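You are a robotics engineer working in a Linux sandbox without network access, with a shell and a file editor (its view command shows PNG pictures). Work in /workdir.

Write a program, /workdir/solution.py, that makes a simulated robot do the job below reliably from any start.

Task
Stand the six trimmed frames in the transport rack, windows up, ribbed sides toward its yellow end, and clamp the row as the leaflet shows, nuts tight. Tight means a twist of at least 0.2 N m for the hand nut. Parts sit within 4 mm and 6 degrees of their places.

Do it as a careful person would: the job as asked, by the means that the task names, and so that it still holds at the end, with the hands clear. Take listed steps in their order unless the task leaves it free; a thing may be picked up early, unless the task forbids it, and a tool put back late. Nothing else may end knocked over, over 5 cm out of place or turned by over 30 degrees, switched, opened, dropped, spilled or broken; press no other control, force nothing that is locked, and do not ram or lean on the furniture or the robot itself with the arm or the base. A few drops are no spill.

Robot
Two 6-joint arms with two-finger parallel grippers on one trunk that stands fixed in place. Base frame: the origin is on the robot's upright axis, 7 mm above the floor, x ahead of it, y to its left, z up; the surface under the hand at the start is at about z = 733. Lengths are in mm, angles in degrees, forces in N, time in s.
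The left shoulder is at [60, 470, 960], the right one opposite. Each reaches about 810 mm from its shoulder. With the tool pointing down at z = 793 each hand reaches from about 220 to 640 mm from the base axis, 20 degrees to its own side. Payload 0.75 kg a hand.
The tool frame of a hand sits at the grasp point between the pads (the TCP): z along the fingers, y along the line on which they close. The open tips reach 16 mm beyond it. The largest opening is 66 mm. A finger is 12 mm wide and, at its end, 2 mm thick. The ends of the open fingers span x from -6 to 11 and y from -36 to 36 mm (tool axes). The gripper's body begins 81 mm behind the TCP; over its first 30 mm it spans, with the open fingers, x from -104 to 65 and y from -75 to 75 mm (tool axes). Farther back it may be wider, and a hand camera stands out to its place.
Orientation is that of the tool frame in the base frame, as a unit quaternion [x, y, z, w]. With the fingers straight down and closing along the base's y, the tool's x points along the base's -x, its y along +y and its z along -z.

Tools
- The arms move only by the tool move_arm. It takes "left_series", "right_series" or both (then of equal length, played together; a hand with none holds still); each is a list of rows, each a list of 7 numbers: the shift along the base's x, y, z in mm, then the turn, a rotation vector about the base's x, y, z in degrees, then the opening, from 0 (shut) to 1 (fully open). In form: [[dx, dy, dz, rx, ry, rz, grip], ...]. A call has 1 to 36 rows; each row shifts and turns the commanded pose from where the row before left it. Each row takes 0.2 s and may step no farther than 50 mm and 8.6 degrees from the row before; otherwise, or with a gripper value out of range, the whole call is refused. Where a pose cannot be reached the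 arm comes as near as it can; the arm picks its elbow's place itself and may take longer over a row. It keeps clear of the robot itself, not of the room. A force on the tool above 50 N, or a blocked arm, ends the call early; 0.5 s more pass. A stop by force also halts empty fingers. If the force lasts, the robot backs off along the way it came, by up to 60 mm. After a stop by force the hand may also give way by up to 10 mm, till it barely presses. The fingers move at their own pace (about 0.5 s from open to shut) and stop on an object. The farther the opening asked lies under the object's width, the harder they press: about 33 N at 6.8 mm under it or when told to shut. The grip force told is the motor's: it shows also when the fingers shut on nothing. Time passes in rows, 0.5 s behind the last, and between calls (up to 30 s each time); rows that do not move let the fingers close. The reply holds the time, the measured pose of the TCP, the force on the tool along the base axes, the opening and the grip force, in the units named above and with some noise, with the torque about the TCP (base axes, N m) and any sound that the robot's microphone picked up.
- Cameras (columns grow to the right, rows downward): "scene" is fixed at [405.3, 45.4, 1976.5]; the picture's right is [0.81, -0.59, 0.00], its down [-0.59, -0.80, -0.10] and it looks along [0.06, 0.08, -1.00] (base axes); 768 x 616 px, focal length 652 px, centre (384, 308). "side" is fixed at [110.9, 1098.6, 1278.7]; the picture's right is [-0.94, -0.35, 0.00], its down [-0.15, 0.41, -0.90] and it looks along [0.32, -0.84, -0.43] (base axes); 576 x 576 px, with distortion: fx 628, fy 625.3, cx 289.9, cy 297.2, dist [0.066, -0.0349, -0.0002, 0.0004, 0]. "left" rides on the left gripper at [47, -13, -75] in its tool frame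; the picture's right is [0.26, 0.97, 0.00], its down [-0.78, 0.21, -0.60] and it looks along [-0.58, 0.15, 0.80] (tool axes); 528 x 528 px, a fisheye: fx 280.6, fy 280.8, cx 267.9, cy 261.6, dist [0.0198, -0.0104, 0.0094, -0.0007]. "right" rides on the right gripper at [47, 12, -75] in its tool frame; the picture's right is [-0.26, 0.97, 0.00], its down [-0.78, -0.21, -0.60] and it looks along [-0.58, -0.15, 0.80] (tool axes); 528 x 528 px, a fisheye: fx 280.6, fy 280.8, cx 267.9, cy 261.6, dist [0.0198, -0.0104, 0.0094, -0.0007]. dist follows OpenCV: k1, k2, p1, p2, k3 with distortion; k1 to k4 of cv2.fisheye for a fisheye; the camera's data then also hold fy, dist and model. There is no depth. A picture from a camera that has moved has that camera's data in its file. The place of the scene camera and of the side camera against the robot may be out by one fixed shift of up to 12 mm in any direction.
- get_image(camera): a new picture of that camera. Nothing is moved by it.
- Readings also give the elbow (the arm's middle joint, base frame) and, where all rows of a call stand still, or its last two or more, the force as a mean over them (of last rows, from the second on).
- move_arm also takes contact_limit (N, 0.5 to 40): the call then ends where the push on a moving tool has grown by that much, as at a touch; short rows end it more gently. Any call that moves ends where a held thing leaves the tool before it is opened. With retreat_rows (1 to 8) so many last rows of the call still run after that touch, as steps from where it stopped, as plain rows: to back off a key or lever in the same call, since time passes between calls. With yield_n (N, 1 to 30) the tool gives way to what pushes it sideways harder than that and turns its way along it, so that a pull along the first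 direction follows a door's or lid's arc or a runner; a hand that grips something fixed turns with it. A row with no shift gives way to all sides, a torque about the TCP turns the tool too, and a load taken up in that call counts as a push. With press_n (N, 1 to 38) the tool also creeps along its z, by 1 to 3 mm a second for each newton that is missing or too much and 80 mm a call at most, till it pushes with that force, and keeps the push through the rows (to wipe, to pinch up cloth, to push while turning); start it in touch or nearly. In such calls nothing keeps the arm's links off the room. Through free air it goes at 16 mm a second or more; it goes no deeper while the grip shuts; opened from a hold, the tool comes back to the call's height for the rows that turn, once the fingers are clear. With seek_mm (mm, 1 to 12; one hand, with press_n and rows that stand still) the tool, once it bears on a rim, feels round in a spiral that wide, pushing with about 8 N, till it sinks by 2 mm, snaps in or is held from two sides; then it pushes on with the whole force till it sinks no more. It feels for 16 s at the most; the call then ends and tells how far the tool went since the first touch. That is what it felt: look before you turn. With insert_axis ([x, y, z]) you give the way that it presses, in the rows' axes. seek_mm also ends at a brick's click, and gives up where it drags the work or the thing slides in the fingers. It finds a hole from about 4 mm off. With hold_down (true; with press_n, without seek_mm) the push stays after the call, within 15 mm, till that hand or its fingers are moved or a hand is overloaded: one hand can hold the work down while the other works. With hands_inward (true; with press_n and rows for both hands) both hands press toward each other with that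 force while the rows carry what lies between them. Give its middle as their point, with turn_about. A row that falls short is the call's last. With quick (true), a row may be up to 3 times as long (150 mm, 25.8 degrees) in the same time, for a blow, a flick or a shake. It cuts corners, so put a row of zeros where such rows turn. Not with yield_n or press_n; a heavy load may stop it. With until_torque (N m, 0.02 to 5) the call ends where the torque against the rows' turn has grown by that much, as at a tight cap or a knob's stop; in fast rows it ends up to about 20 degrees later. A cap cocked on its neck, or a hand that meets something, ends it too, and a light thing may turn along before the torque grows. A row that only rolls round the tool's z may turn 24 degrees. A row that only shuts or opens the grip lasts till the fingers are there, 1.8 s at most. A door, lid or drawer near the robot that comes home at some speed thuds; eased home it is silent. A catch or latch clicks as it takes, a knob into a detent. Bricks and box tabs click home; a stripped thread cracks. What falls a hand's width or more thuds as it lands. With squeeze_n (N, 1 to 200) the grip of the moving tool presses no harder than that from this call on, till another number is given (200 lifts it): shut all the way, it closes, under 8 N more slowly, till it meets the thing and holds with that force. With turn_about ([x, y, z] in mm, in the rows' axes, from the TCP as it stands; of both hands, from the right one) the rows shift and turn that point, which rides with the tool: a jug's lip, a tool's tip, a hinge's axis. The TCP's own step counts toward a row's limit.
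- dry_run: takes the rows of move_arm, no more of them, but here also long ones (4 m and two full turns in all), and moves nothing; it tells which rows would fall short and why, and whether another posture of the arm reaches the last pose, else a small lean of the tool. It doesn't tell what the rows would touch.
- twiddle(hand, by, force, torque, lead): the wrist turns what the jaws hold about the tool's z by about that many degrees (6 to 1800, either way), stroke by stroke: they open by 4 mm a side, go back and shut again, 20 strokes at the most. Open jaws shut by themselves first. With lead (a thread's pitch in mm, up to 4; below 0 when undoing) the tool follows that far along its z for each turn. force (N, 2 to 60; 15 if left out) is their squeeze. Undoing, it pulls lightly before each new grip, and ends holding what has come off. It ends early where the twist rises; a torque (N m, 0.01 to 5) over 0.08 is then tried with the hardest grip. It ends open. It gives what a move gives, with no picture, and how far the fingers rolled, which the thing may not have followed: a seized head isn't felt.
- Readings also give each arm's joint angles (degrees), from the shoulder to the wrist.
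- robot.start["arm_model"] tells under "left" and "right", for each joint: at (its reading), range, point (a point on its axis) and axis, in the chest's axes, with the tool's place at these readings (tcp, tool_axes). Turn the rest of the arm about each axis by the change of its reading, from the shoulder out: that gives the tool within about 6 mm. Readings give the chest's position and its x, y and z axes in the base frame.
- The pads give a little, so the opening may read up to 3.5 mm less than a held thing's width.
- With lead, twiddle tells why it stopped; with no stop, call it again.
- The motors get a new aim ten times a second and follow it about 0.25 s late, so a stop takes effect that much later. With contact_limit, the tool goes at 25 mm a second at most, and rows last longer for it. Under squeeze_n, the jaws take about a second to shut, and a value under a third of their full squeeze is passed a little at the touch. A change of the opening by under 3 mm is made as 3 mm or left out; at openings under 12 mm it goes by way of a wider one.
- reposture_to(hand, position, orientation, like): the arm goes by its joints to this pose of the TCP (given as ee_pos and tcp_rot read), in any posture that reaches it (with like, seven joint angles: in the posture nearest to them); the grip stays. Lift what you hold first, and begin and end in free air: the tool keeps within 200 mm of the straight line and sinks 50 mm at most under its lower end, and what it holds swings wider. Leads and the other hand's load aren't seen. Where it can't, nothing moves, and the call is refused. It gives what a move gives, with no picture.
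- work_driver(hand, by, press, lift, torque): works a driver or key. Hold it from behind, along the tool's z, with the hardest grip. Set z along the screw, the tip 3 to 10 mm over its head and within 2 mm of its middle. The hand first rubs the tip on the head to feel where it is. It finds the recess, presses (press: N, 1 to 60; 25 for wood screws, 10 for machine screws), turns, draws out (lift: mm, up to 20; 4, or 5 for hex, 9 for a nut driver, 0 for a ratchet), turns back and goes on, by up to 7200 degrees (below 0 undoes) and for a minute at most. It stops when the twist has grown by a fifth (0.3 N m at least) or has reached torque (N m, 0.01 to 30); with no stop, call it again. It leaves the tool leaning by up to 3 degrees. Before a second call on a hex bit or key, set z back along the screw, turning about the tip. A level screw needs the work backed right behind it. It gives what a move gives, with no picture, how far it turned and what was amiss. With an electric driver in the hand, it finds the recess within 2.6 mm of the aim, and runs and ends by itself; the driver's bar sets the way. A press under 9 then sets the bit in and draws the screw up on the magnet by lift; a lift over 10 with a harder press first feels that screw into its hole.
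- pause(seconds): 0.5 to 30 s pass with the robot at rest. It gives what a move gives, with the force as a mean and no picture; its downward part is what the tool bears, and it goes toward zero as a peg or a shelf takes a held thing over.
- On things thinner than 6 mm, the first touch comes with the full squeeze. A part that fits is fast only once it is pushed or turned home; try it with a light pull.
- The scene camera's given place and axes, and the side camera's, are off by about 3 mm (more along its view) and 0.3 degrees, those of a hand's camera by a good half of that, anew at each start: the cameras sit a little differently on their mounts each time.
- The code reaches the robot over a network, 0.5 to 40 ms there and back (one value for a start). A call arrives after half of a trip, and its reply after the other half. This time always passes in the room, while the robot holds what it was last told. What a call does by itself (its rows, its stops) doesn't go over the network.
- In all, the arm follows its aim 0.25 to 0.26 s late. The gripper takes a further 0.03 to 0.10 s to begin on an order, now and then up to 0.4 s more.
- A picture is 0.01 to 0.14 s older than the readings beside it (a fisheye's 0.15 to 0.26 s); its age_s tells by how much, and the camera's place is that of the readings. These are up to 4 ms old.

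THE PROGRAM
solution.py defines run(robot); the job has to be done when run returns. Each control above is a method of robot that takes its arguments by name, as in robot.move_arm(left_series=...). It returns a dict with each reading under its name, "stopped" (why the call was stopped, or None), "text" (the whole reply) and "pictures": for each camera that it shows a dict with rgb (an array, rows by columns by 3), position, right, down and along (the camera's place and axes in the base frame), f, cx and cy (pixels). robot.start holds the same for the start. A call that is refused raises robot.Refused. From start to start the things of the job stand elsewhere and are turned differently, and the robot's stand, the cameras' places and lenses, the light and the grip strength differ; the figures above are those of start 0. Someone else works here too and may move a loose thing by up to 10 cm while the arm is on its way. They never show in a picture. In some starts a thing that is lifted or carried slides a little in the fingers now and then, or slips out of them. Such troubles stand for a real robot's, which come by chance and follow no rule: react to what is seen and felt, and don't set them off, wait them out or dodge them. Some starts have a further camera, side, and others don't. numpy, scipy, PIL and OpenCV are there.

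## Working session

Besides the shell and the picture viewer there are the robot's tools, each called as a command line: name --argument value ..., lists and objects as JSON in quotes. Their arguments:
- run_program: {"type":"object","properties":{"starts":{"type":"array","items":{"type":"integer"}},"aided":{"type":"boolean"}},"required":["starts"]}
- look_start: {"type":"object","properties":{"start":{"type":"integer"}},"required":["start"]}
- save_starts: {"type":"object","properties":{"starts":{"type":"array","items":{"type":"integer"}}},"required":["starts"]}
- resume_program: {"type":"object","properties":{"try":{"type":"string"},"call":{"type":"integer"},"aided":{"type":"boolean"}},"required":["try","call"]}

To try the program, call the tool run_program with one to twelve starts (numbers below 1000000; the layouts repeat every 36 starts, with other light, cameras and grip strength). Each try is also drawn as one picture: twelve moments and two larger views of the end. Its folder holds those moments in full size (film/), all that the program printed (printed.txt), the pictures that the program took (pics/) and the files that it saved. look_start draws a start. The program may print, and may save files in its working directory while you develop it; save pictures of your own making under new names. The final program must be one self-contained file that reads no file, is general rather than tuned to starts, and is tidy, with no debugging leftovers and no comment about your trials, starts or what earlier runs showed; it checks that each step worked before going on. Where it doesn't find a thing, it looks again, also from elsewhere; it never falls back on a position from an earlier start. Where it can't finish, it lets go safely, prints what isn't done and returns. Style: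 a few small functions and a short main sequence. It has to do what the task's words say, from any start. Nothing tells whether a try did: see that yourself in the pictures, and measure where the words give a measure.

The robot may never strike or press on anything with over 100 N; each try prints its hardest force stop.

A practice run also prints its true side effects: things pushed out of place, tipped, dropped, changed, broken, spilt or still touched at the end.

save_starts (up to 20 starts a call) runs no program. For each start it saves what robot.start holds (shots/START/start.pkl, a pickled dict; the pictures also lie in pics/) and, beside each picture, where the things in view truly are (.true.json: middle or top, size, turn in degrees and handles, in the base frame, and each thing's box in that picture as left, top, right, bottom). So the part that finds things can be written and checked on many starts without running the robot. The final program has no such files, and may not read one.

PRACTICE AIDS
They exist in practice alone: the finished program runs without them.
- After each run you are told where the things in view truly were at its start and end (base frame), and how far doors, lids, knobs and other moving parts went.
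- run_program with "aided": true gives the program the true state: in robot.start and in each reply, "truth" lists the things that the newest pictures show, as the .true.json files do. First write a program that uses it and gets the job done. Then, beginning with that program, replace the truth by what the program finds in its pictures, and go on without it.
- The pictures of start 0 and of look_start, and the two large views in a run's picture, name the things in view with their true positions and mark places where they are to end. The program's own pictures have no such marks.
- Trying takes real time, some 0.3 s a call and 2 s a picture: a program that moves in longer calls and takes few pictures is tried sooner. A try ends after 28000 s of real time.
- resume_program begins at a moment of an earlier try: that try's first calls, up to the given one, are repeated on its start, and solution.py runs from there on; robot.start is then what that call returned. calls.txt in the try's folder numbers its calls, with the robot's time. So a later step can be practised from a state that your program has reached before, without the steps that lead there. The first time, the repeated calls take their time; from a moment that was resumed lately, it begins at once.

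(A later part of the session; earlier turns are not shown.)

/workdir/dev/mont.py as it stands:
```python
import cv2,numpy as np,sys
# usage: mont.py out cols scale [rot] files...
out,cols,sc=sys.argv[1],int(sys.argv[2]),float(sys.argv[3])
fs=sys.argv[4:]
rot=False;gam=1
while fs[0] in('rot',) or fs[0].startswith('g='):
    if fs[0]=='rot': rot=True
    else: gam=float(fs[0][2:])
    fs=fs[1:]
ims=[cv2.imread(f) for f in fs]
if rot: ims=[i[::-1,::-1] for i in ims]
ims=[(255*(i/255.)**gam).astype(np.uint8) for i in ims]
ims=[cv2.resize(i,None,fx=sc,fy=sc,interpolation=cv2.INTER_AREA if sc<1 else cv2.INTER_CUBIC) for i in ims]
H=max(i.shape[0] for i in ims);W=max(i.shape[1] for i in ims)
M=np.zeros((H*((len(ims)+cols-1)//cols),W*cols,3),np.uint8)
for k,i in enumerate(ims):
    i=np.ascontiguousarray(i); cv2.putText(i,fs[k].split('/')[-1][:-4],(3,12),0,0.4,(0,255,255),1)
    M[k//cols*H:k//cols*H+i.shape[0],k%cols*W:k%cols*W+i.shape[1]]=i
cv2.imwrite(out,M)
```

```bash
cd /workdir; cat src/hook.py src/exp3.py; cat dev/sh.sh dev/lg.sh dev/lib.py dev/ed.py; ls dev runs | head -120; df -h /workdir | tail -1
```

```text
import pickle, time, os, traceback
np.set_printoptions(suppress=True,precision=2,linewidth=200)
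NAMES={'transport rack':('rack',(0,0,-95)),'trimmed frame':('frame',(7,0,0)),'foam pad':('pad',(0,0,0)),'spacer tube':('tube',(0,0,0)),'hold-down bar':('bar',(0,0,0)),'hand nut':('nut',(0,0,0)),'peg board':('board',(0,0,-20)),'leaflet':('leaflet',(0,-23.7,0.7))}
class Dev: n=0; calls=0; truth=[]; all={}; t0=time.time(); time=0; rt=0; reply=None; f=None; save=True
def log(*a):
    if Dev.f is None: Dev.f=open('log.txt','w')
    print('[%d %.0fs %.0f/%.0f]'%(Dev.calls,Dev.time,Dev.rt,time.time()-Dev.t0),*a,file=Dev.f,flush=True)
def true_pose(t):
    k,o=NAMES[t['name']]; M=pose(t['centre'])@turn(Z,t.get('yaw',0))@turn(X,t.get('tilt',0))@pose(o)
    return k,(M@turn(X,60) if k=='leaflet' else M)
class Proxy:
    def __init__(s,r): s.r=r; s.start=r.start; s.Refused=r.Refused; s.see(r.start)
    def see(s,r):
        if r.get('truth') and r.get('pictures'):
            Dev.truth=[t for t in r['truth'] if t['name'] in NAMES and abs(t['centre'][1])<750]
            for t in Dev.truth: Dev.all[t['name'],tuple(t['centre'])]=t
    def __getattr__(s,n):
        f=getattr(s.r,n)
        def g(**k):
            t=time.time(); r=f(**k); Dev.rt+=time.time()-t; Dev.calls+=1; Dev.time=r.get('time',Dev.time); s.see(r)
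            if n!='get_image': Dev.reply=r
            extra={k:v for k,v in r.items() if not k.startswith(('left','right','chest')) and k not in('time','text','pictures','truth') and v}
            if set(extra)-{'stops so far'}: log('REPLY',{k:v for k,v in extra.items() if not k.startswith('stopped in')})
            return r
        return g
def terr(thing):
    c=[(norm(place_of(M-thing.pose)),i,M,t) for i,t in enumerate(Dev.truth) for k,M in [true_pose(t)] if k==thing.kind]
    if not c or min(c)[0]>60: return None
    _,_,M,t=min(c); return np.r_[place_of(thing.pose@inv(pose(NAMES[t['name']][1])))-t['centre'],spin_of(thing.pose@inv(M))].round(1)
def draw(shot,name,arms=False):
    im=cv2.resize((255*(shot.rgb[:,:,::-1]/255)**.7).astype(np.uint8),None,fx=2,fy=2,interpolation=cv2.INTER_CUBIC)
    for o in outlines_of(shot,shot.world.things):
        for p,ok in zip(o.pixels(shot.world.state),o.fitting()):
            x,y=np.round((p+.5)*2-1).astype(int); im[y:y+2,x:x+2]=(0,255,255) if ok else (0,0,255)
    m=cv2.resize(shot.clear,None,fx=2,fy=2); im[cv2.morphologyEx(m,cv2.MORPH_GRADIENT,np.ones((2,2)))>0]=(255,0,255)
    cv2.imwrite(name+'.jpg',im,[1,88])
_absorb=absorb
def absorb(shot,*focus):
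    before=[t.pose for t in focus]; fits=_absorb(shot,*focus)
    if not focus: return fits
    Dev.n+=1; name='v%04d_%d'%(Dev.calls,Dev.n%10)
    if Dev.save and (Dev.save>1 or fits.get(focus[0],0)<.6): draw(shot,name)
    log('  ',name,shot.arm.name[0] if shot.arm else 'scene',' '.join('%s%s%d'%('*'*(t in focus),t.kind[:2],min(9,10*f)) for t,f in fits.items()),*[x for t,b in zip(focus,before) for x in('d%d moved %.1f %.1f'%(norm(place_of(shot.pose-t.pose)),*gap(b,t.pose)),'err',terr(t))])
    return fits
def checkpoint(world,tag=''):
    r=world.robot; world.robot=None; pickle.dump(dump(world),open('ck%d.pkl'%Dev.calls,'wb')); world.robot=r; log('CHECKPOINT',tag)
import io
class Pk(pickle.Pickler):
    def persistent_id(s,o):
        if isinstance(o,Shape): return 'SHAPES[%r]'%[k for k,v in SHAPES.items() if v is o][0]
        if isinstance(o,Seat): return 'SEATS[%d]'%[k for k,v in enumerate(SEATS) if v is o][0]
        return o.__name__ if isinstance(o,type) and globals().get(o.__name__) is o and o.__module__==__name__ else None
class Un(pickle.Unpickler):
    def persistent_load(s,n): return eval(n)
def dump(o): b=io.BytesIO(); Pk(b).dump(o); return b.getvalue()
def undump(f): return Un(io.BytesIO(pickle.load(open(f,'rb')))).load()
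import resource
def hd(h,M=None):
    T=h.grasp if M is None else M@h.grasp
    return '%s at%s z%s y%s c%.1f'%(h.arm.name,place_of(h.grasp@pose(9*Z)).round(),T[:3,2].round(1),T[:3,1].round(1),h.cost)
def wrap(name,before=None,after=None):
    f=globals()[name]
    def g(*a,**k):
        if before: before(*a,**k)
        r=f(*a,**k)
        if after: after(r,*a,**k)
        return r
    globals()[name]=g
def rel(thing):
    R=[t for t in Dev.all.values() if 'rack' in t['name']]
    c=[(norm(place_of(M-thing.pose)),i,M,t) for i,t in enumerate(Dev.truth) for k,M in [true_pose(t)] if k==thing.kind]
    R=[t for t in Dev.truth if 'rack' in t['name']] or R
    if R and c: return place_of(inv(true_pose(R[-1])[1])@min(c)[2]).round(1),min(c)[3].get('tilt',0),round(min(c)[3].get('yaw',0)-R[-1]['yaw'],1)
wrap('fill',lambda w,s:checkpoint(w,(s.kind,s.local[0,3].item())),lambda r,w,s:log('FILLED',s.kind,'cpu %d'%time.process_time(),'mem',resource.getrusage(0).ru_maxrss//1000))
wrap('tighten',lambda n:checkpoint(n.world,'tighten'),lambda r,n:log('TIGHT'))
wrap('take',lambda t,h:log('TAKE',t.kind,place_of(t.pose).round(),hd(h,t.pose),h.arm.ik(t.pose@h.grasp).round()),lambda r,t,h:log('  taken open',h.arm.opening,'off',place_of(inv(h.grasp)@h.arm.grasp).round(1),spin_of(inv(h.grasp)@h.arm.grasp).round(1)))
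wrap('best_exchange',None,lambda r,*a,**k:log('EXCHANGE',r and ('air' if r.in_air else 'table',round(float(r.cost),1),place_of(r.pose).round().tolist(),hd(r.old,r.pose),hd(r.new,r.pose))))
wrap('insert',lambda a,l,d:log('INSERT',a.name,a.ik(a.world.rack.pose@l@a.grasp).round()))
wrap('poke',None,lambda r,a,M,d:log('  poke %.1f'%r,(place_of(a.held.pose-M)@a.world.rack.pose[:3,:3])[:2].round(1)))
wrap('sits',None,lambda r,t,s,*a:log('  sits',r,place_of(inv(t.world.rack.pose)@t.pose).round(1),'true',*(rel(t) or ())))
wrap('turn_nut',None,lambda r,a,n,s:log('  stroke',len(s),r,'z %.1f'%(inv(n.world.rack.pose)@n.pose)[2,3],*(rel(n) or ())))
wrap('withdraw',lambda a:log('WITHDRAW',a.name,a.held and a.held.kind))
def found(r,w,s):
    Dev.truth=list(Dev.all.values()); log('FOUND',*['%s%s'%(t.kind[:2],'?' if terr(t) is None else '%d/%d'%(norm(terr(t)[:3]),norm(terr(t)[3:])*(t.kind in('frame','rack')))) for t in w.things])
wrap('find_things',None,found)
wrap('survey',lambda w:(Dev.all.clear(),checkpoint(w,'survey')))
def _ti(s,*a): Exception.__init__(s,*a); log('TROUBLE',*a,'@',*[f.name for f in traceback.extract_stack()[:-1] if f.name in globals() and f.name!='run'][-5:])
Trouble.__init__=_ti
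_run=run; _World=World
def run(robot):
  global look_around
  try:
    cv2.setNumThreads(1); robot=Proxy(robot)
    if robot.start['time']>0:
        f=open('/workdir/dev/resume.txt').read().strip(); w=undump(f); w.robot=robot; Dev.calls=int(f.split('ck')[-1][:-4])
        _World.__new__=staticmethod(lambda c,*a:w if a else object.__new__(c)); _World.__init__=lambda s,r:None
        for a in w.arms: a.note(robot.start)
        if w.things and not os.path.exists('/workdir/dev/resume_look'):
            la=look_around
            def look_around(w): globals()['look_around']=la
    _run(robot)
  except Exception: log(traceback.format_exc()); print(traceback.format_exc()[-800:])
  log('END cpu %d'%time.process_time())
#!/bin/bash
# short log: dev/sh.sh run [from [to]]
awk -v a=${2:-0} -v b=${3:-999999} '{n=substr($1,2)+0} n>=a&&n<=b' /workdir/runs/$1/log.txt | grep -v "^\S* \S* \S*    v[0-9]" | grep -v "WITHDRAW.*None\|CHECKPOINT survey\|FILLED" | sed -E 's/^\[([0-9]+) [^]]*\]/\1/; s/ +/ /g; s/\[ /[/g; s/\. /'" "'/g; s/\.\]/]/g; s/-0( |\])/0\1/g' | awk '/ poke /{printf "%s ",$3; p=1; next} / stroke /{printf "%s%s ",$6,($4=="True"?"!":""); p=1; next} {if(p)printf "\n"; p=0; print}' | cut -c1-${W:-190}
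#!/bin/bash
awk -v a=${2:-0} -v b=${3:-999999} '{n=substr($1,2)+0} n>=a&&n<=b' /workdir/runs/$1/log.txt | sed -E 's/^\[([0-9]+) [^]]*\]/\1/; s/ +/ /g; s/\[ /[/g; s/\. /'" "'/g; s/\.\]/]/g; s/-0( |\])/0\1/g; s/^[0-9]+ v/v/' | cut -c1-${W:-190}
import sys,glob,json,pickle,os
os.environ['OPENBLAS_NUM_THREADS']='1'
src=''.join(open(f).read() for f in sorted(glob.glob('/workdir/src/[1-9]_*.py')))+open('/workdir/src/hook.py').read()
_f='/tmp/fake_src%d.py'%os.getpid(); open(_f,'w').write(src); exec(compile(src,_f,'exec'))
cv2.setNumThreads(1)
def log(*a): pass
Dev.save=False
def load(f):
    if isinstance(f,int): f=sorted(glob.glob(f'/workdir/runs/*_start{f}/survey.pkl'))[-1]
    w,shots,truth=undump(f)
    for s in shots: s.rgb=cv2.GaussianBlur(np.float32(s.rgb),(0,0),.7) if not hasattr(s,"clear") else np.float32(s.rgb); s.clear=s.clear_view()
    Dev.truth=truth
    return w,shots,truth
HAVE=sorted({int(f.split('start')[1].split('/')[0]) for f in glob.glob('/workdir/runs/*/survey.pkl')})
class FR:
    def __init__(s,i): s.start=pickle.load(open(f'/workdir/shots/{i%36}/start.pkl','rb')); s.t=0
_load=load
def load(f):
    w0,shots,truth=_load(f); w=World(FR(0))
    for s in shots:
        s.world=w; s.arm=s.arm and w.arms[w0.arms.index(s.arm)]; s.postures={w.arms[w0.arms.index(a)]:p for a,p in s.postures.items()}
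    return w,shots,truth
def fake_world(i):
    w=World(FR(i)); th={}
    for f in glob.glob(f'/workdir/shots/{i}/pics/*.true.json'):
        for t in json.load(open(f))['things']:
            if t['name'] in NAMES and abs(t['centre'][1])<750: th[t['name'],tuple(t['centre'])]=true_pose(t)
    th=sorted(th.values(),key=lambda p:p[0]!='rack'); R=th[0][1]
    w.state[w.height]=R[2,3]-740
    for k,M in th: Thing(w,k,M,[1,1,0,0,0,1])
    w.area=Delaunay(np.vstack([apply(t.pose,t.shape.corners)[:,:2]+d for t in w.things for d in((-15,0),(0,50),(0,-50))]))
    if not w.all('leaflet'):
        R=R@turn(Z,180*(R[1,0]>0)); Thing(w,'leaflet',R@pose((-25,225,0))@resting('leaflet',60),[1,1,0,0,0,1])
    for a in w.arms: a.read=a.wanted=AWAY; a.command=a.fk(AWAY)
    return w
_fw=fake_world
def fake_world(i):
    w=_fw(i); f=f'/workdir/shots/{i}/leaflet.npy'; t=w.all('leaflet')[0]
    if abs(abs((inv(w.rack.pose)@t.pose)[1,3])-225)>.01: return w
    if not os.path.exists(f):
        class Rb(FR):
            def pause(s,**k): return s.start
            def get_image(s,**k): return s.start
        w.robot=Rb(i); s=Shot(w); w.colours[TABLE]=table_colour(s); w.things.remove(t); spot(s,w.rack,[(0,0)]); r=max((try_out([s],'leaflet',pose(RNG.normal(size=3)*(20,25,0)+(50,0,0))@pose(place_of(t.pose))@turn(Z,RNG.normal()*6)@pose(-place_of(t.pose))@t.pose if k>2 else Evidence([s]).search(SHAPES['leaflet'],resting('leaflet',60))[1]) for k in range(40)),key=first); print('leaflet',i,r[:2],place_of(inv(w.rack.pose)@r[2])); np.save(f,inv(w.rack.pose)@r[2]); return fake_world(i)
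    t.put(w.rack.pose@np.load(f),w,ON_TABLE); return w
def rep(f,*pairs):
    f='/workdir/src/'+f; s=open(f).read()
    for a,b in zip(pairs[::2],pairs[1::2]):
        assert s.count(a)==1,(s.count(a),a); s=s.replace(a,b)
    open(f,'w').write(s)
def between(f,a,b,new):
    f='/workdir/src/'+f; s=open(f).read(); i=s.index(a); j=s.index(b,i+1) if b else len(s); open(f,'w').write(s[:i]+new+s[j:])
dev:
a.txt
b.txt
ba.py
ba_005_start0.pkl
ba_005_start4.pkl
ba_005_start9.pkl
base0.py
boxfit.py
boxposes.pkl
calib.pkl
ed.py
exp_nut.py
fake.py
fake.txt
fake0.txt
fake1.txt
fing.py
fing2.py
fit1.py
fit_bar.pkl
fit_frame.pkl
fit_nut.pkl
fit_pad.pkl
fit_rack.pkl
fit_tube.pkl
fr.py
fr2.py
fr3.py
geo.py
gk.py
kfit.py
kfit2.py
kin.py
kin_005_start0_off+sag+play.pkl
kin_005_start0_off+sag.pkl
kin_005_start0_off.pkl
kin_005_start4_off+sag+play.pkl
kin_005_start4_off+sag.pkl
kin_005_start4_off.pkl
kin_005_start9_off+sag+play.pkl
kin_005_start9_off+sag.pkl
kin_005_start9_off.pkl
kposes9.pkl
lg.sh
lib.py
m.png
m2.png
meas.py
meas2.py
meas3.py
mont.py
poses_005_start0.pkl
poses_005_start4.pkl
poses_005_start9.pkl
prof.py
scene9.pkl
sh.sh
summ.py
summ.txt
t.py
t10.py
t11.py
t12.py
t2.py
t3.py
t4.py
t5.py
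t6.py
t7.py
t8.py
t9.py
vis0.bak
vis0.py

runs:
003_start4
004_start0
005_start0
005_start4
005_start9
006_start4
007_start9
008_start0
008_start4
008_start9
009_start9
010_start9
011_start9
012_start9
013_start9
014_start9
015_start9
016_start9
017_start9
018_start9
019_start9
020_start9
021_start0
021_start1
021_start2
021_start3
021_start4
021_start5
022_start13
022_start18
022_start23
022_start25
022_start27
022_start31
022_start6
022_start8
024_start6
025_start0
025_start2
025_start5
025_start9
/dev/vda        252G  3.3G   78G   5% /
```

View /workdir/start0/pics/000_scene.png

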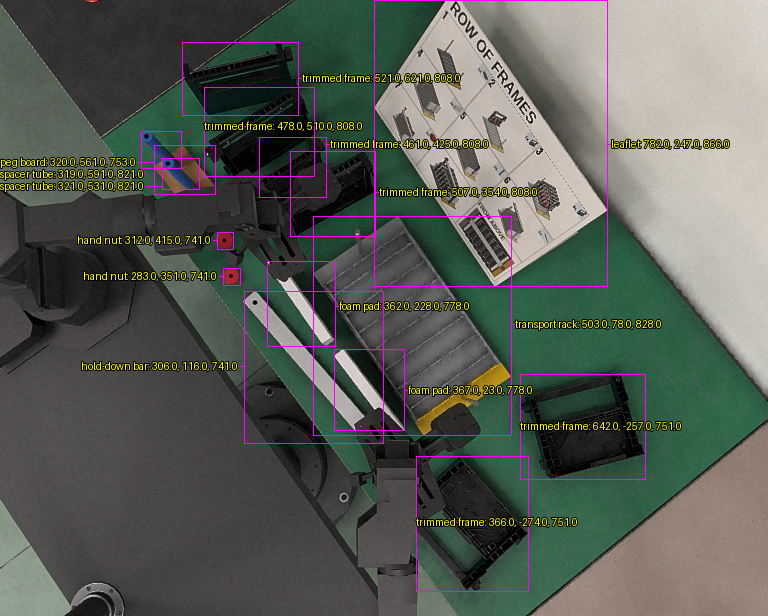

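```bash
cd /workdir; W=150 dev/lg.sh 025_start9 0 420 | head -150
```

```text
2 CHECKPOINT survey
v0055_1 scene *ra9 le9 ba9 pa9 pa9 bo4 nu9 nu9 d1209 moved 7.0 0.0 err [-1.8 6.3 2 0 0 0 ]
55 FOUND ra4/0 le21/0 pa2/0 pa3/0 ba3/0 tu2/0 tu2/0 bo1/0 nu3/0 nu2/0 fr2/0 fr4/0 fr2/0 fr3/0 fr3/0 fr3/0
55 CHECKPOINT ('frame', -105.0)
v0058_2 l ra8 le9 pa8 ba9 tu9 bo9 nu6 nu8 fr9 fr9 *fr8 fr8 d208 moved 0.4 0.1 err [2.8 1.5 0.3 0 0 0 ]
58 TAKE frame [432 264 820] left at[0 67 -10] z[0.3 0.1 -0.9] y[-0.2 1 0 ] c0.4 [35 11 112 -21 46 60]
v0063_3 l ra8 le7 nu8 fr9 fr7 *fr9 fr8 d197 moved 0.6 0.1 err [2.6 1.1 -0.1 0 0 0.1]
v0069_4 l ra7 le7 nu9 fr9 fr8 *fr9 fr9 d152 moved 1.3 0.2 err [3.9 0.8 0.3 0.7 0.2 0 ]
69 taken open 16.3 off [1.2 -0.1 -0.4] [0 0.3 -0.1]
69 INSERT left [44 27 83 -18 59 61]
v0076_5 r ra8 le6 pa8 fr9 fr9 *fr8 fr8 d210 moved 1.4 0.5 err [3.4 1.5 0.1 0.9 0.2 0.3]
v0082_6 r ra8 le6 pa9 pa6 fr9 fr9 *fr5 d262 moved 2.1 1.6 err [3.3 -0.5 0.1 -0.7 0 -0.1]
v0082_7 r ra8 le6 pa9 pa6 fr9 fr9 *fr6 d263 moved 1.6 2.4 err [4 0.3 -0.7 -1.4 -0.3 0 ]
v0082_8 r ra8 le6 pa9 pa7 fr9 fr9 *fr6 d263 moved 1.7 2.4 err [4.2 0.4 -0.8 -1.5 -0.3 0.1]
v0084_9 l ra6 le9 fr9 fr9 *fr8 fr9 d152 moved 0.8 0.8 err [3.7 -0.3 -1.3 -0.7 -0.3 0.2]
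89 poke 0.0 [1 1.3]
v0095_0 l ra9 le9 pa8 tu9 bo9 nu8 nu6 fr8 fr9 *fr7 d213 moved 1.9 0.4 err [3 1.2 -2.5 -0.2 -0.4 0.3]
v0098_1 r ra8 le6 pa9 pa6 fr9 fr9 *fr7 d266 moved 0.4 0.5 err [3 1.1 -2.1 -0.4 -0.7 -0.1]
98 sits True [-104.1 0.6 85.8] true [-104.2 1.2 88 ] 90 90.0
98 FILLED frame cpu 60 mem 324
98 CHECKPOINT ('frame', -63.0)
v0102_2 l ra3 le1 pa8 ba9 tu8 bo9 nu8 nu8 *fr4 fr7 fr8 d220 moved 0.6 0.1 err [2.1 1.6 -0.2 0 0 0.5]
v0102_3 l ra2 le2 pa8 ba9 tu8 nu6 nu8 *fr7 fr6 fr8 d222 moved 7.6 0.2 err [-2.4 7 -0.2 0 0 0.5]
102 TAKE frame [484 393 820] left at[0 67 -10] z[-0.2 0 -1 ] y[-0.2 1 0 ] c0.4 [10 27 84 4 78 20]
v0107_4 l ra6 *fr1 fr7 fr7 fr9 d207 moved 0.1 0.0 err [-2.5 7 -0.2 0 0 0.5]
v0107_5 l ra7 *fr9 fr7 fr7 fr9 d207 moved 7.1 0.0 err [2.1 1.6 -0.2 0 0 0.5]
v0113_6 l ra7 le9 nu7 *fr8 fr5 fr8 fr7 d163 moved 2.2 1.5 err [0.9 3.9 0.6 1.1 1.6 -0.2]
113 taken open 16.3 off [-0.5 0 1.6] [1.1 -0.5 0.3]
113 INSERT left [43 39 61 -9 75 -126]
v0121_7 r ra8 le5 pa8 pa5 fr9 *fr5 fr7 fr5 fr9 d248 moved 2.3 1.1 err [3.5 -3.1 -0.3 -2.4 0.6 0.5]
v0121_8 r ra8 le5 pa8 pa7 fr9 *fr7 fr7 fr5 fr9 d239 moved 12.0 3.8 err [-6.5 -5.1 -3.1 -2.5 3.7 0.8]
v0125_9 r ra8 le9 pa9 pa9 ba9 tu7 tu7 nu8 *fr6 fr9 fr9 fr5 d182 moved 5.1 2.8 err [-1.9 -5.1 -5.5 -3 1 0.8]
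v0125_0 r ra8 le9 pa9 pa9 ba9 tu7 tu6 nu8 *fr7 fr9 fr9 fr5 d182 moved 5.9 3.2 err [-1 -4.8 -5.3 -3.6 0.7 1 ]
v0127_1 l ra9 le7 pa5 nu9 fr9 fr9 *fr5 fr9 fr6 d171 moved 2.5 1.0 err [-3.4 -4.4 -5.9 -3.5 0.6 0 ]
v0127_2 l ra9 le9 pa4 nu9 fr9 fr9 *fr7 fr9 fr6 d165 moved 8.6 5.2 err [5.1 0.4 -2.7 -0.9 -3.6 0.1]
132 poke -0.1 [1.5 -0.2]
v0138_3 l ra9 le9 pa7 pa6 nu8 *fr7 fr9 fr6 d231 moved 0.4 0.9 err [2.6 1 0 0.2 0.9 0 ]
v0142_4 r ra8 le4 pa9 pa8 fr9 *fr7 fr7 d245 moved 0.5 0.8 err [2.5 1.4 0.1 0.7 0.3 0.1]
142 sits True [-63.5 0.3 87.7] true [-62.8 0.7 88 ] 90 90.0
142 FILLED frame cpu 77 mem 324
142 CHECKPOINT ('frame', -21.0)
v0147_5 l ra1 pa8 ba9 tu7 tu9 nu8 *fr6 fr8 d157 moved 0.4 0.1 err [2.6 1.8 -0.2 0 0 0.1]
v0147_6 l ra1 pa8 ba9 tu5 tu9 nu8 *fr6 fr8 d157 moved 0.5 0.2 err [2.6 1.7 -0.2 0 0 0.1]
v0147_7 l ra1 pa8 ba9 tu6 tu9 nu8 *fr6 fr8 d157 moved 0.5 0.1 err [2.7 1.7 -0.2 0 0 0.1]
147 TAKE frame [415 434 820] left at[0 67 -10] z[0.3 0.1 -0.9] y[-0.2 1 0 ] c0.5 [8 -3 129 -11 35 27]
v0154_8 l ra5 le8 *fr9 fr3 d196 moved 0.5 0.1 err [2.4 1.3 -0.2 0 0 0.1]
v0160_9 l ra8 le7 *fr9 fr4 d151 moved 0.9 0.2 err [2.9 0.9 -0.5 0.7 0.4 0.5]
160 taken open 16.3 off [0.8 0.1 -0.6] [-0.1 0 -0.4]
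160 INSERT left [49 42 57 -18 71 63]
v0167_0 r ra5 le4 pa8 pa9 bo9 nu5 fr6 *fr8 fr6 fr9 d224 moved 1.6 0.6 err [3.2 2 0.5 0.3 0.2 0.1]
v0171_1 r ra7 le7 pa9 pa9 ba9 fr9 fr5 *fr5 fr7 d256 moved 1.5 1.2 err [3.2 0.6 0.9 -0.9 0.2 0 ]
v0171_2 r ra7 le6 pa9 pa9 ba9 fr9 fr5 *fr9 fr7 d260 moved 4.2 0.8 err [4.9 0.8 -3 -0.5 0.4 0 ]
v0173_3 l ra7 fr9 fr9 *fr9 fr9 fr9 d154 moved 0.6 0.5 err [5.2 1.4 -3 -0.6 0 0.4]
177 poke -1.4 [-0.8 1.4]
v0183_4 l ra9 le9 pa7 pa7 ba9 fr9 fr6 *fr6 fr8 d219 moved 1.5 0.8 err [2.2 -0.5 0.1 -0.3 -0.7 0.3]
v0183_5 l ra8 le9 pa6 pa5 ba9 fr9 fr6 *fr6 fr8 d222 moved 10.7 4.3 err [11.6 -7 -0.4 -3.2 2.8 0.1]
v0183_6 l ra9 le9 pa6 pa5 ba9 fr9 fr6 *fr3 fr8 d220 moved 0.2 0.1 err [3.5 -0.3 -0.7 0 0 0.2]
v0187_7 r ra9 le7 pa9 pa9 tu9 tu9 *fr8 fr8 fr9 d190 moved 0.7 0.5 err [2.4 0.2 0.1 0 -0.3 0.4]
187 sits True [-21.5 -0.9 87.7] true [-21.3 0.3 88 ] 90 90.0
187 FILLED frame cpu 97 mem 324
187 CHECKPOINT ('frame', 21.0)
v0192_8 l ra7 le4 pa3 ba7 tu9 bo9 nu7 nu6 fr9 fr2 fr9 *fr8 d152 moved 0.9 0.0 err [2.5 1.1 0 0 0 -0.6]
192 TAKE frame [465 536 820] left at[0 67 -10] z[-0.4 -0.3 -0.9] y[-0.5 0.9 0 ] c0.6 [-13 37 72 9 100 18]
v0200_9 l ra9 le5 tu9 bo9 nu7 *fr7 d208 moved 0.9 0.3 err [2.1 2 0.1 0 0 -0.2]
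v0206_0 l ra9 le5 tu9 bo9 nu8 *fr7 d168 moved 1.3 1.5 err [1 2.7 -0.1 0.5 1.9 0.5]
v0206_1 l ra9 le5 tu9 bo9 nu8 *fr7 d172 moved 6.4 3.4 err [-2.9 1.3 -4.4 -0.8 3.8 1.1]
206 taken open 16.5 off [2.6 -0.8 -4.7] [0.7 -3.2 1.2]
206 INSERT left [53 50 43 -25 76 -115]
v0212_2 r ra6 le6 pa8 pa9 ba9 bo9 nu7 fr9 fr9 fr9 *fr5 d265 moved 5.0 2.8 err [3.4 -1.6 0.3 -1.4 2.7 0.6]
v0212_3 r ra6 le6 pa8 pa9 ba9 bo9 nu7 fr9 fr9 fr9 *fr8 d269 moved 7.8 3.8 err [2.4 3.2 1 -0.1 3.1 -1.2]
v0216_4 r ra7 le4 pa9 pa9 ba9 fr7 fr9 fr9 fr9 fr8 *fr6 d310 moved 1.0 1.0 err [2.5 2.2 0.9 0.9 3.1 -1.1]
v0216_5 r ra7 le4 pa9 pa9 ba9 fr7 fr9 fr9 fr9 fr8 *fr7 d310 moved 3.0 4.1 err [2.6 0.2 0 -3.6 2.2 0.6]
v0216_6 r ra7 le5 pa9 pa9 ba9 fr7 fr9 fr9 fr9 fr8 *fr7 d307 moved 4.1 4.5 err [-0.5 0.1 0.7 -3.9 2 0.7]
v0218_7 l ra9 le9 fr9 fr8 fr5 fr9 *fr4 d167 moved 1.2 1.3 err [2.4 1 0.8 -0.4 3 -1 ]
v0218_8 l ra9 le9 fr9 fr8 fr5 fr9 *fr6 d170 moved 4.6 3.5 err [4.6 -0.7 -2.2 -1.1 0.3 -0.3]
v0218_9 l ra9 le9 fr9 fr8 fr5 fr9 *fr6 d172 moved 7.2 7.3 err [6.8 -0.9 -4.8 -0.4 -3.9 0.2]
228 poke 3.5 [1.1 4.9]
v0234_0 l ra9 pa9 pa6 ba9 fr8 fr9 fr6 fr7 fr7 *fr7 d222 moved 7.0 1.6 err [2 -1.5 0.5 -1.4 0.7 -0.3]
v0237_1 r ra8 le3 pa9 pa9 fr7 fr5 fr8 *fr8 d257 moved 2.0 1.4 err [2.7 -0.3 2.2 -1.2 1.8 -1.1]
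237 sits False [21.8 -0.1 95.4] true [21.1 0.6 94 ] 90 91.0
237 TROUBLE a frame does not sit in its place @ assemble fill
237 WITHDRAW left None
238 WITHDRAW right None
240 CHECKPOINT survey
293 FOUND ra3/0 fr3/0 fr2/0 fr2/0 le21/0 pa2/0 pa3/0 ba2/0 tu1/0 tu1/0 bo1/0 nu3/0 nu2/0 fr1/0 fr3/0 fr3/3
293 CHECKPOINT ('frame', 21.0)
v0297_2 r ra7 fr8 fr5 fr8 le4 pa9 ba9 fr9 fr9 *fr4 d251 moved 0.5 0.4 err [2.9 0.2 -0.5 -1.8 3.2 -0.5]
v0297_3 r ra7 fr8 fr6 fr8 le4 pa9 ba9 fr9 fr9 *fr6 d251 moved 7.3 5.9 err [2.8 -6.6 -0.5 -1.6 3.3 -5.9]
v0297_4 r ra7 fr8 fr5 fr8 le4 pa9 ba9 fr9 fr9 *fr5 d252 moved 7.3 5.9 err [3.8 -6.6 -0.5 -1.6 3.3 -5.9]
297 TAKE frame [494 14 838] left at[0 67 -10] z[0.6 0 -0.8] y[-0.1 1 0 ] c0.9 [55 45 56 -35 62 72]
v0303_5 l ra8 fr9 fr5 fr9 le6 fr8 *fr2 d181 moved 0.1 0.0 err [2.9 -6.6 -0.5 -1.6 3.3 -5.9]
v0303_6 l ra8 fr9 fr7 fr9 le6 fr8 *fr5 d182 moved 5.8 6.0 err [4 -1.6 -0.5 -1.8 3.2 0.1]
v0303_7 l ra8 fr9 fr7 fr9 le6 fr8 *fr5 d182 moved 5.7 6.7 err [4.1 -1.8 -0.5 -1.8 3.2 0.8]
v0309_8 l ra9 fr9 fr9 le8 fr9 *fr9 d138 moved 2.9 0.9 err [5 1.7 -2.5 -1 3.9 -0.4]
309 taken open 16.5 off [-0.2 -0.9 -1.3] [0 0.2 -0.6]
309 INSERT left [57 46 57 -40 65 80]
v0314_9 r ra7 fr4 fr9 le4 pa9 pa7 fr8 fr6 *fr8 d270 moved 0.9 1.0 err [5.1 0.6 -1.4 -0.5 0.1 -0.7]
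v0319_0 r ra6 fr7 fr9 le9 pa9 ba9 tu9 tu9 nu6 *fr9 d187 moved 3.0 1.2 err [2.9 2.1 -0.1 0.5 0.6 -0.4]
v0321_1 l ra9 fr9 fr6 le7 fr9 *fr7 d136 moved 0.7 0.1 err [3.2 1.6 -0.5 0.3 0.6 -0.5]
331 poke -0.4 [-1.3 1.4]
v0338_2 l ra7 fr5 fr2 fr8 le9 pa9 pa7 nu4 nu8 fr8 *fr7 d222 moved 6.0 6.4 err [3.6 -5.2 1.5 -6.3 -1.4 0.2]
v0341_3 l ra8 fr7 fr6 fr7 le5 pa9 pa9 fr9 *fr4 d254 moved 1.6 1.0 err [3.6 -5.8 0.2 -5.6 -0.7 0 ]
v0341_4 l ra8 fr7 fr6 fr7 le5 pa9 pa9 fr9 *fr7 d253 moved 5.3 5.9 err [3.1 -0.1 0.7 -0.6 0.4 0.6]
341 sits True [21 0.8 88.3] true [21.4 1.6 88 ] 90 90.0
341 FILLED frame cpu 160 mem 326
341 CHECKPOINT ('frame', 63.0)
v0344_5 r ra7 pa9 pa9 ba9 *fr7 d161 moved 0.4 0.0 err [2.1 -0.2 -0.1 0 0 0.2]
344 TAKE frame [405 -294 763] right at[-35 68 -7] z[0.1 -0.3 -0.9] y[1 0.2 0 ] c2.5 [38 43 85 -21 62 125]
v0350_6 r *fr5 fr9 d175 moved 0.7 0.1 err [1.8 0.4 -0.1 0 0 0.3]
v0350_7 r *fr4 fr9 d172 moved 4.1 2.5 err [5.5 2.6 -0.1 0 0 -2.3]
v0350_8 r *fr4 fr9 d172 moved 4.2 2.4 err [5.4 2.8 -0.1 0 0 -2.3]
v0358_9 r *fr7 fr9 d141 moved 1.2 1.1 err [1.6 2 -0.7 -0.3 0.2 0.1]
358 taken open 14.5 off [-0.5 0.5 1.7] [0.8 0.7 -0.4]
358 INSERT right [34 44 96 126 63 -59]
v0367_0 l ra7 fr8 fr7 fr9 le3 pa9 pa9 ba9 *fr2 fr9 fr5 d257 moved 0.0 0.0 err [2.8 0.9 -0.8 0.7 0.4 -1.1]
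v0367_1 l ra7 fr9 fr7 fr9 le3 pa9 pa9 ba9 *fr2 fr9 fr4 d257 moved 0.0 0.0 err [2.8 0.9 -0.8 0.7 0.4 -1.1]
v0367_2 l ra7 fr8 fr7 fr9 le4 pa9 pa9 ba9 *fr5 fr9 fr5 d266 moved 26.6 16.2 err [22 -0.7 16 1.3 -15.8 -0.3]
v0371_3 l ra6 fr7 fr6 fr7 le9 pa8 pa7 ba9 *fr0 fr9 fr1 d230 moved 0.1 0.0 err [22.1 -0.7 16 1.3 -15.8 -0.3]
v0371_4 l ra7 fr7 fr6 fr7 le9 pa8 pa7 ba9 *fr7 fr9 fr1 d238 moved 18.9 14.3 err [8 -9.6 7.8 -9.5 -6.5 0.7]
v0373_5 r ra6 fr6 fr8 fr5 le0 nu7 *fr2 fr2 d135 moved 0.0 0.0 err [8 -9.5 7.8 -9.5 -6.5 0.7]
v0373_6 r ra6 fr6 fr6 fr5 le0 nu7 *fr2 fr2 d135 moved 0.1 0.0 err [8 -9.6 7.8 -9.5 -6.5 0.7]
v0373_7 r ra6 fr6 fr8 fr5 le0 nu7 *fr5 fr4 d154 moved 29.8 17.6 err [6.6 20.2 -1.5 1.5 -0.6 -11.7]
377 poke 10.9 [-0.1 2.1]
v0380_8 r ra3 fr2 fr1 pa8 tu3 tu4 *fr4 fr4 d152 moved 3.1 0.7 err [0.1 18.9 -1.8 0.9 -0.3 -11.6]
v0380_9 r ra4 fr2 fr1 pa8 tu3 tu5 *fr4 fr4 d152 moved 2.9 0.8 err [0.3 18.9 -2 1.3 -0.4 -11.4]
v0380_0 r ra3 fr3 fr0 pa8 tu3 tu4 *fr3 fr2 d158 moved 8.2 11.6 err [-0.7 28.3 -3.7 10.2 0.8 -17.8]
384 poke 11.0 [-0.9 1.6]
v0387_1 r ra4 fr1 pa8 tu5 tu7 *fr4 fr2 d151 moved 1.3 0.7 err [-1.9 19 -2.8 0.8 1.2 -11.5]
v0387_2 r ra4 fr7 fr1 pa7 tu5 tu8 *fr4 fr2 d152 moved 0.2 0.4 err [-0.5 19.3 -2.5 0.8 0.5 -11.5]
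v0387_3 r ra6 fr2 fr5 pa7 tu4 tu5 bo0 *fr3 fr1 d151 moved 0.0 0.0 err [-0.7 19.2 -2.5 1.1 0.7 -11.4]
396 poke 10.7 [-1.3 0.3]
v0399_4 r ra4 fr1 fr0 pa9 tu4 tu8 *fr4 fr2 d151 moved 0.8 0.5 err [-1.5 19.1 -2.2 1 0.2 -11.7]
v0399_5 r ra4 fr1 fr1 pa9 tu3 tu8 *fr3 fr2 d149 moved 4.0 1.6 err [-0.2 16 -2 0.4 -0.2 -12.9]
v0399_6 r ra4 fr3 fr0 pa9 tu4 tu8 *fr3 fr2 d151 moved 0.0 0.0 err [-2.2 19.2 -2.4 1.1 0.7 -11.8]
404 poke 12.0 [-1.7 0.9]
v0407_7 r ra4 fr4 fr1 pa9 tu4 tu6 *fr5 fr3 d151 moved 0.5 0.5 err [-0.6 20.2 -2.5 1 -0.1 -11.5]
v0407_8 r ra4 fr4 fr0 pa9 tu4 tu6 *fr5 fr3 d151 moved 0.7 0.5 err [-0.3 20.1 -2.5 1.3 -0.3 -11.4]
v0407_9 r ra4 fr3 fr2 pa9 tu4 tu5 *fr4 fr3 d153 moved 1.8 1.6 err [0.4 21 -4 1.5 -1.2 -11.9]
411 poke 10.9 [-0.8 2.5]
v0414_0 r ra4 fr7 fr0 pa7 tu3 tu6 *fr3 fr2 d151 moved 0.0 0.0 err [-0.7 19.4 -2.5 0.8 0.6 -11.9]
v0414_1 r ra4 fr2 fr1 pa7 tu3 tu4 *fr3 fr2 d151 moved 0.0 0.0 err [-0.7 19.4 -2.5 0.8 0.6 -11.9]
v0414_2 r ra4 fr2 fr2 pa7 tu3 tu4 *fr1 fr1 d151 moved 0.0 0.0 err [-0.7 19.4 -2.5 0.8 0.6 -11.9]
414 TROUBLE a frame is not where it should be @ assemble fill insert check
414 WITHDRAW left None
415 WITHDRAW right frame
v0420_3 l ra5 fr9 fr8 fr9 le2 pa9 ba9 *fr4 fr7 d235 moved 0.4 0.2 err [-0.4 19.7 -1.9 0.7 0.4 -12.1]
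v0420_4 l ra6 fr9 fr8 fr9 le2 pa9 ba9 *fr4 fr7 d233 moved 13.2 9.6 err [-0.3 6.2 1.5 -8.3 -1.4 -10 ]
v0420_5 l ra6 fr9 fr8 fr9 le2 pa9 ba9 *fr3 fr7 d235 moved 0.1 0.0 err [-0.3 19.3 -1.8 0.9 0.4 -12.1]
```

```bash
cd /workdir/runs/025_start9; python3 ../../dev/mont.py /tmp/m.png 2 0.9 v0367_0.jpg v0350_6.jpg v0212_2.jpg v0218_7.jpg
```

```text
(no output)
```

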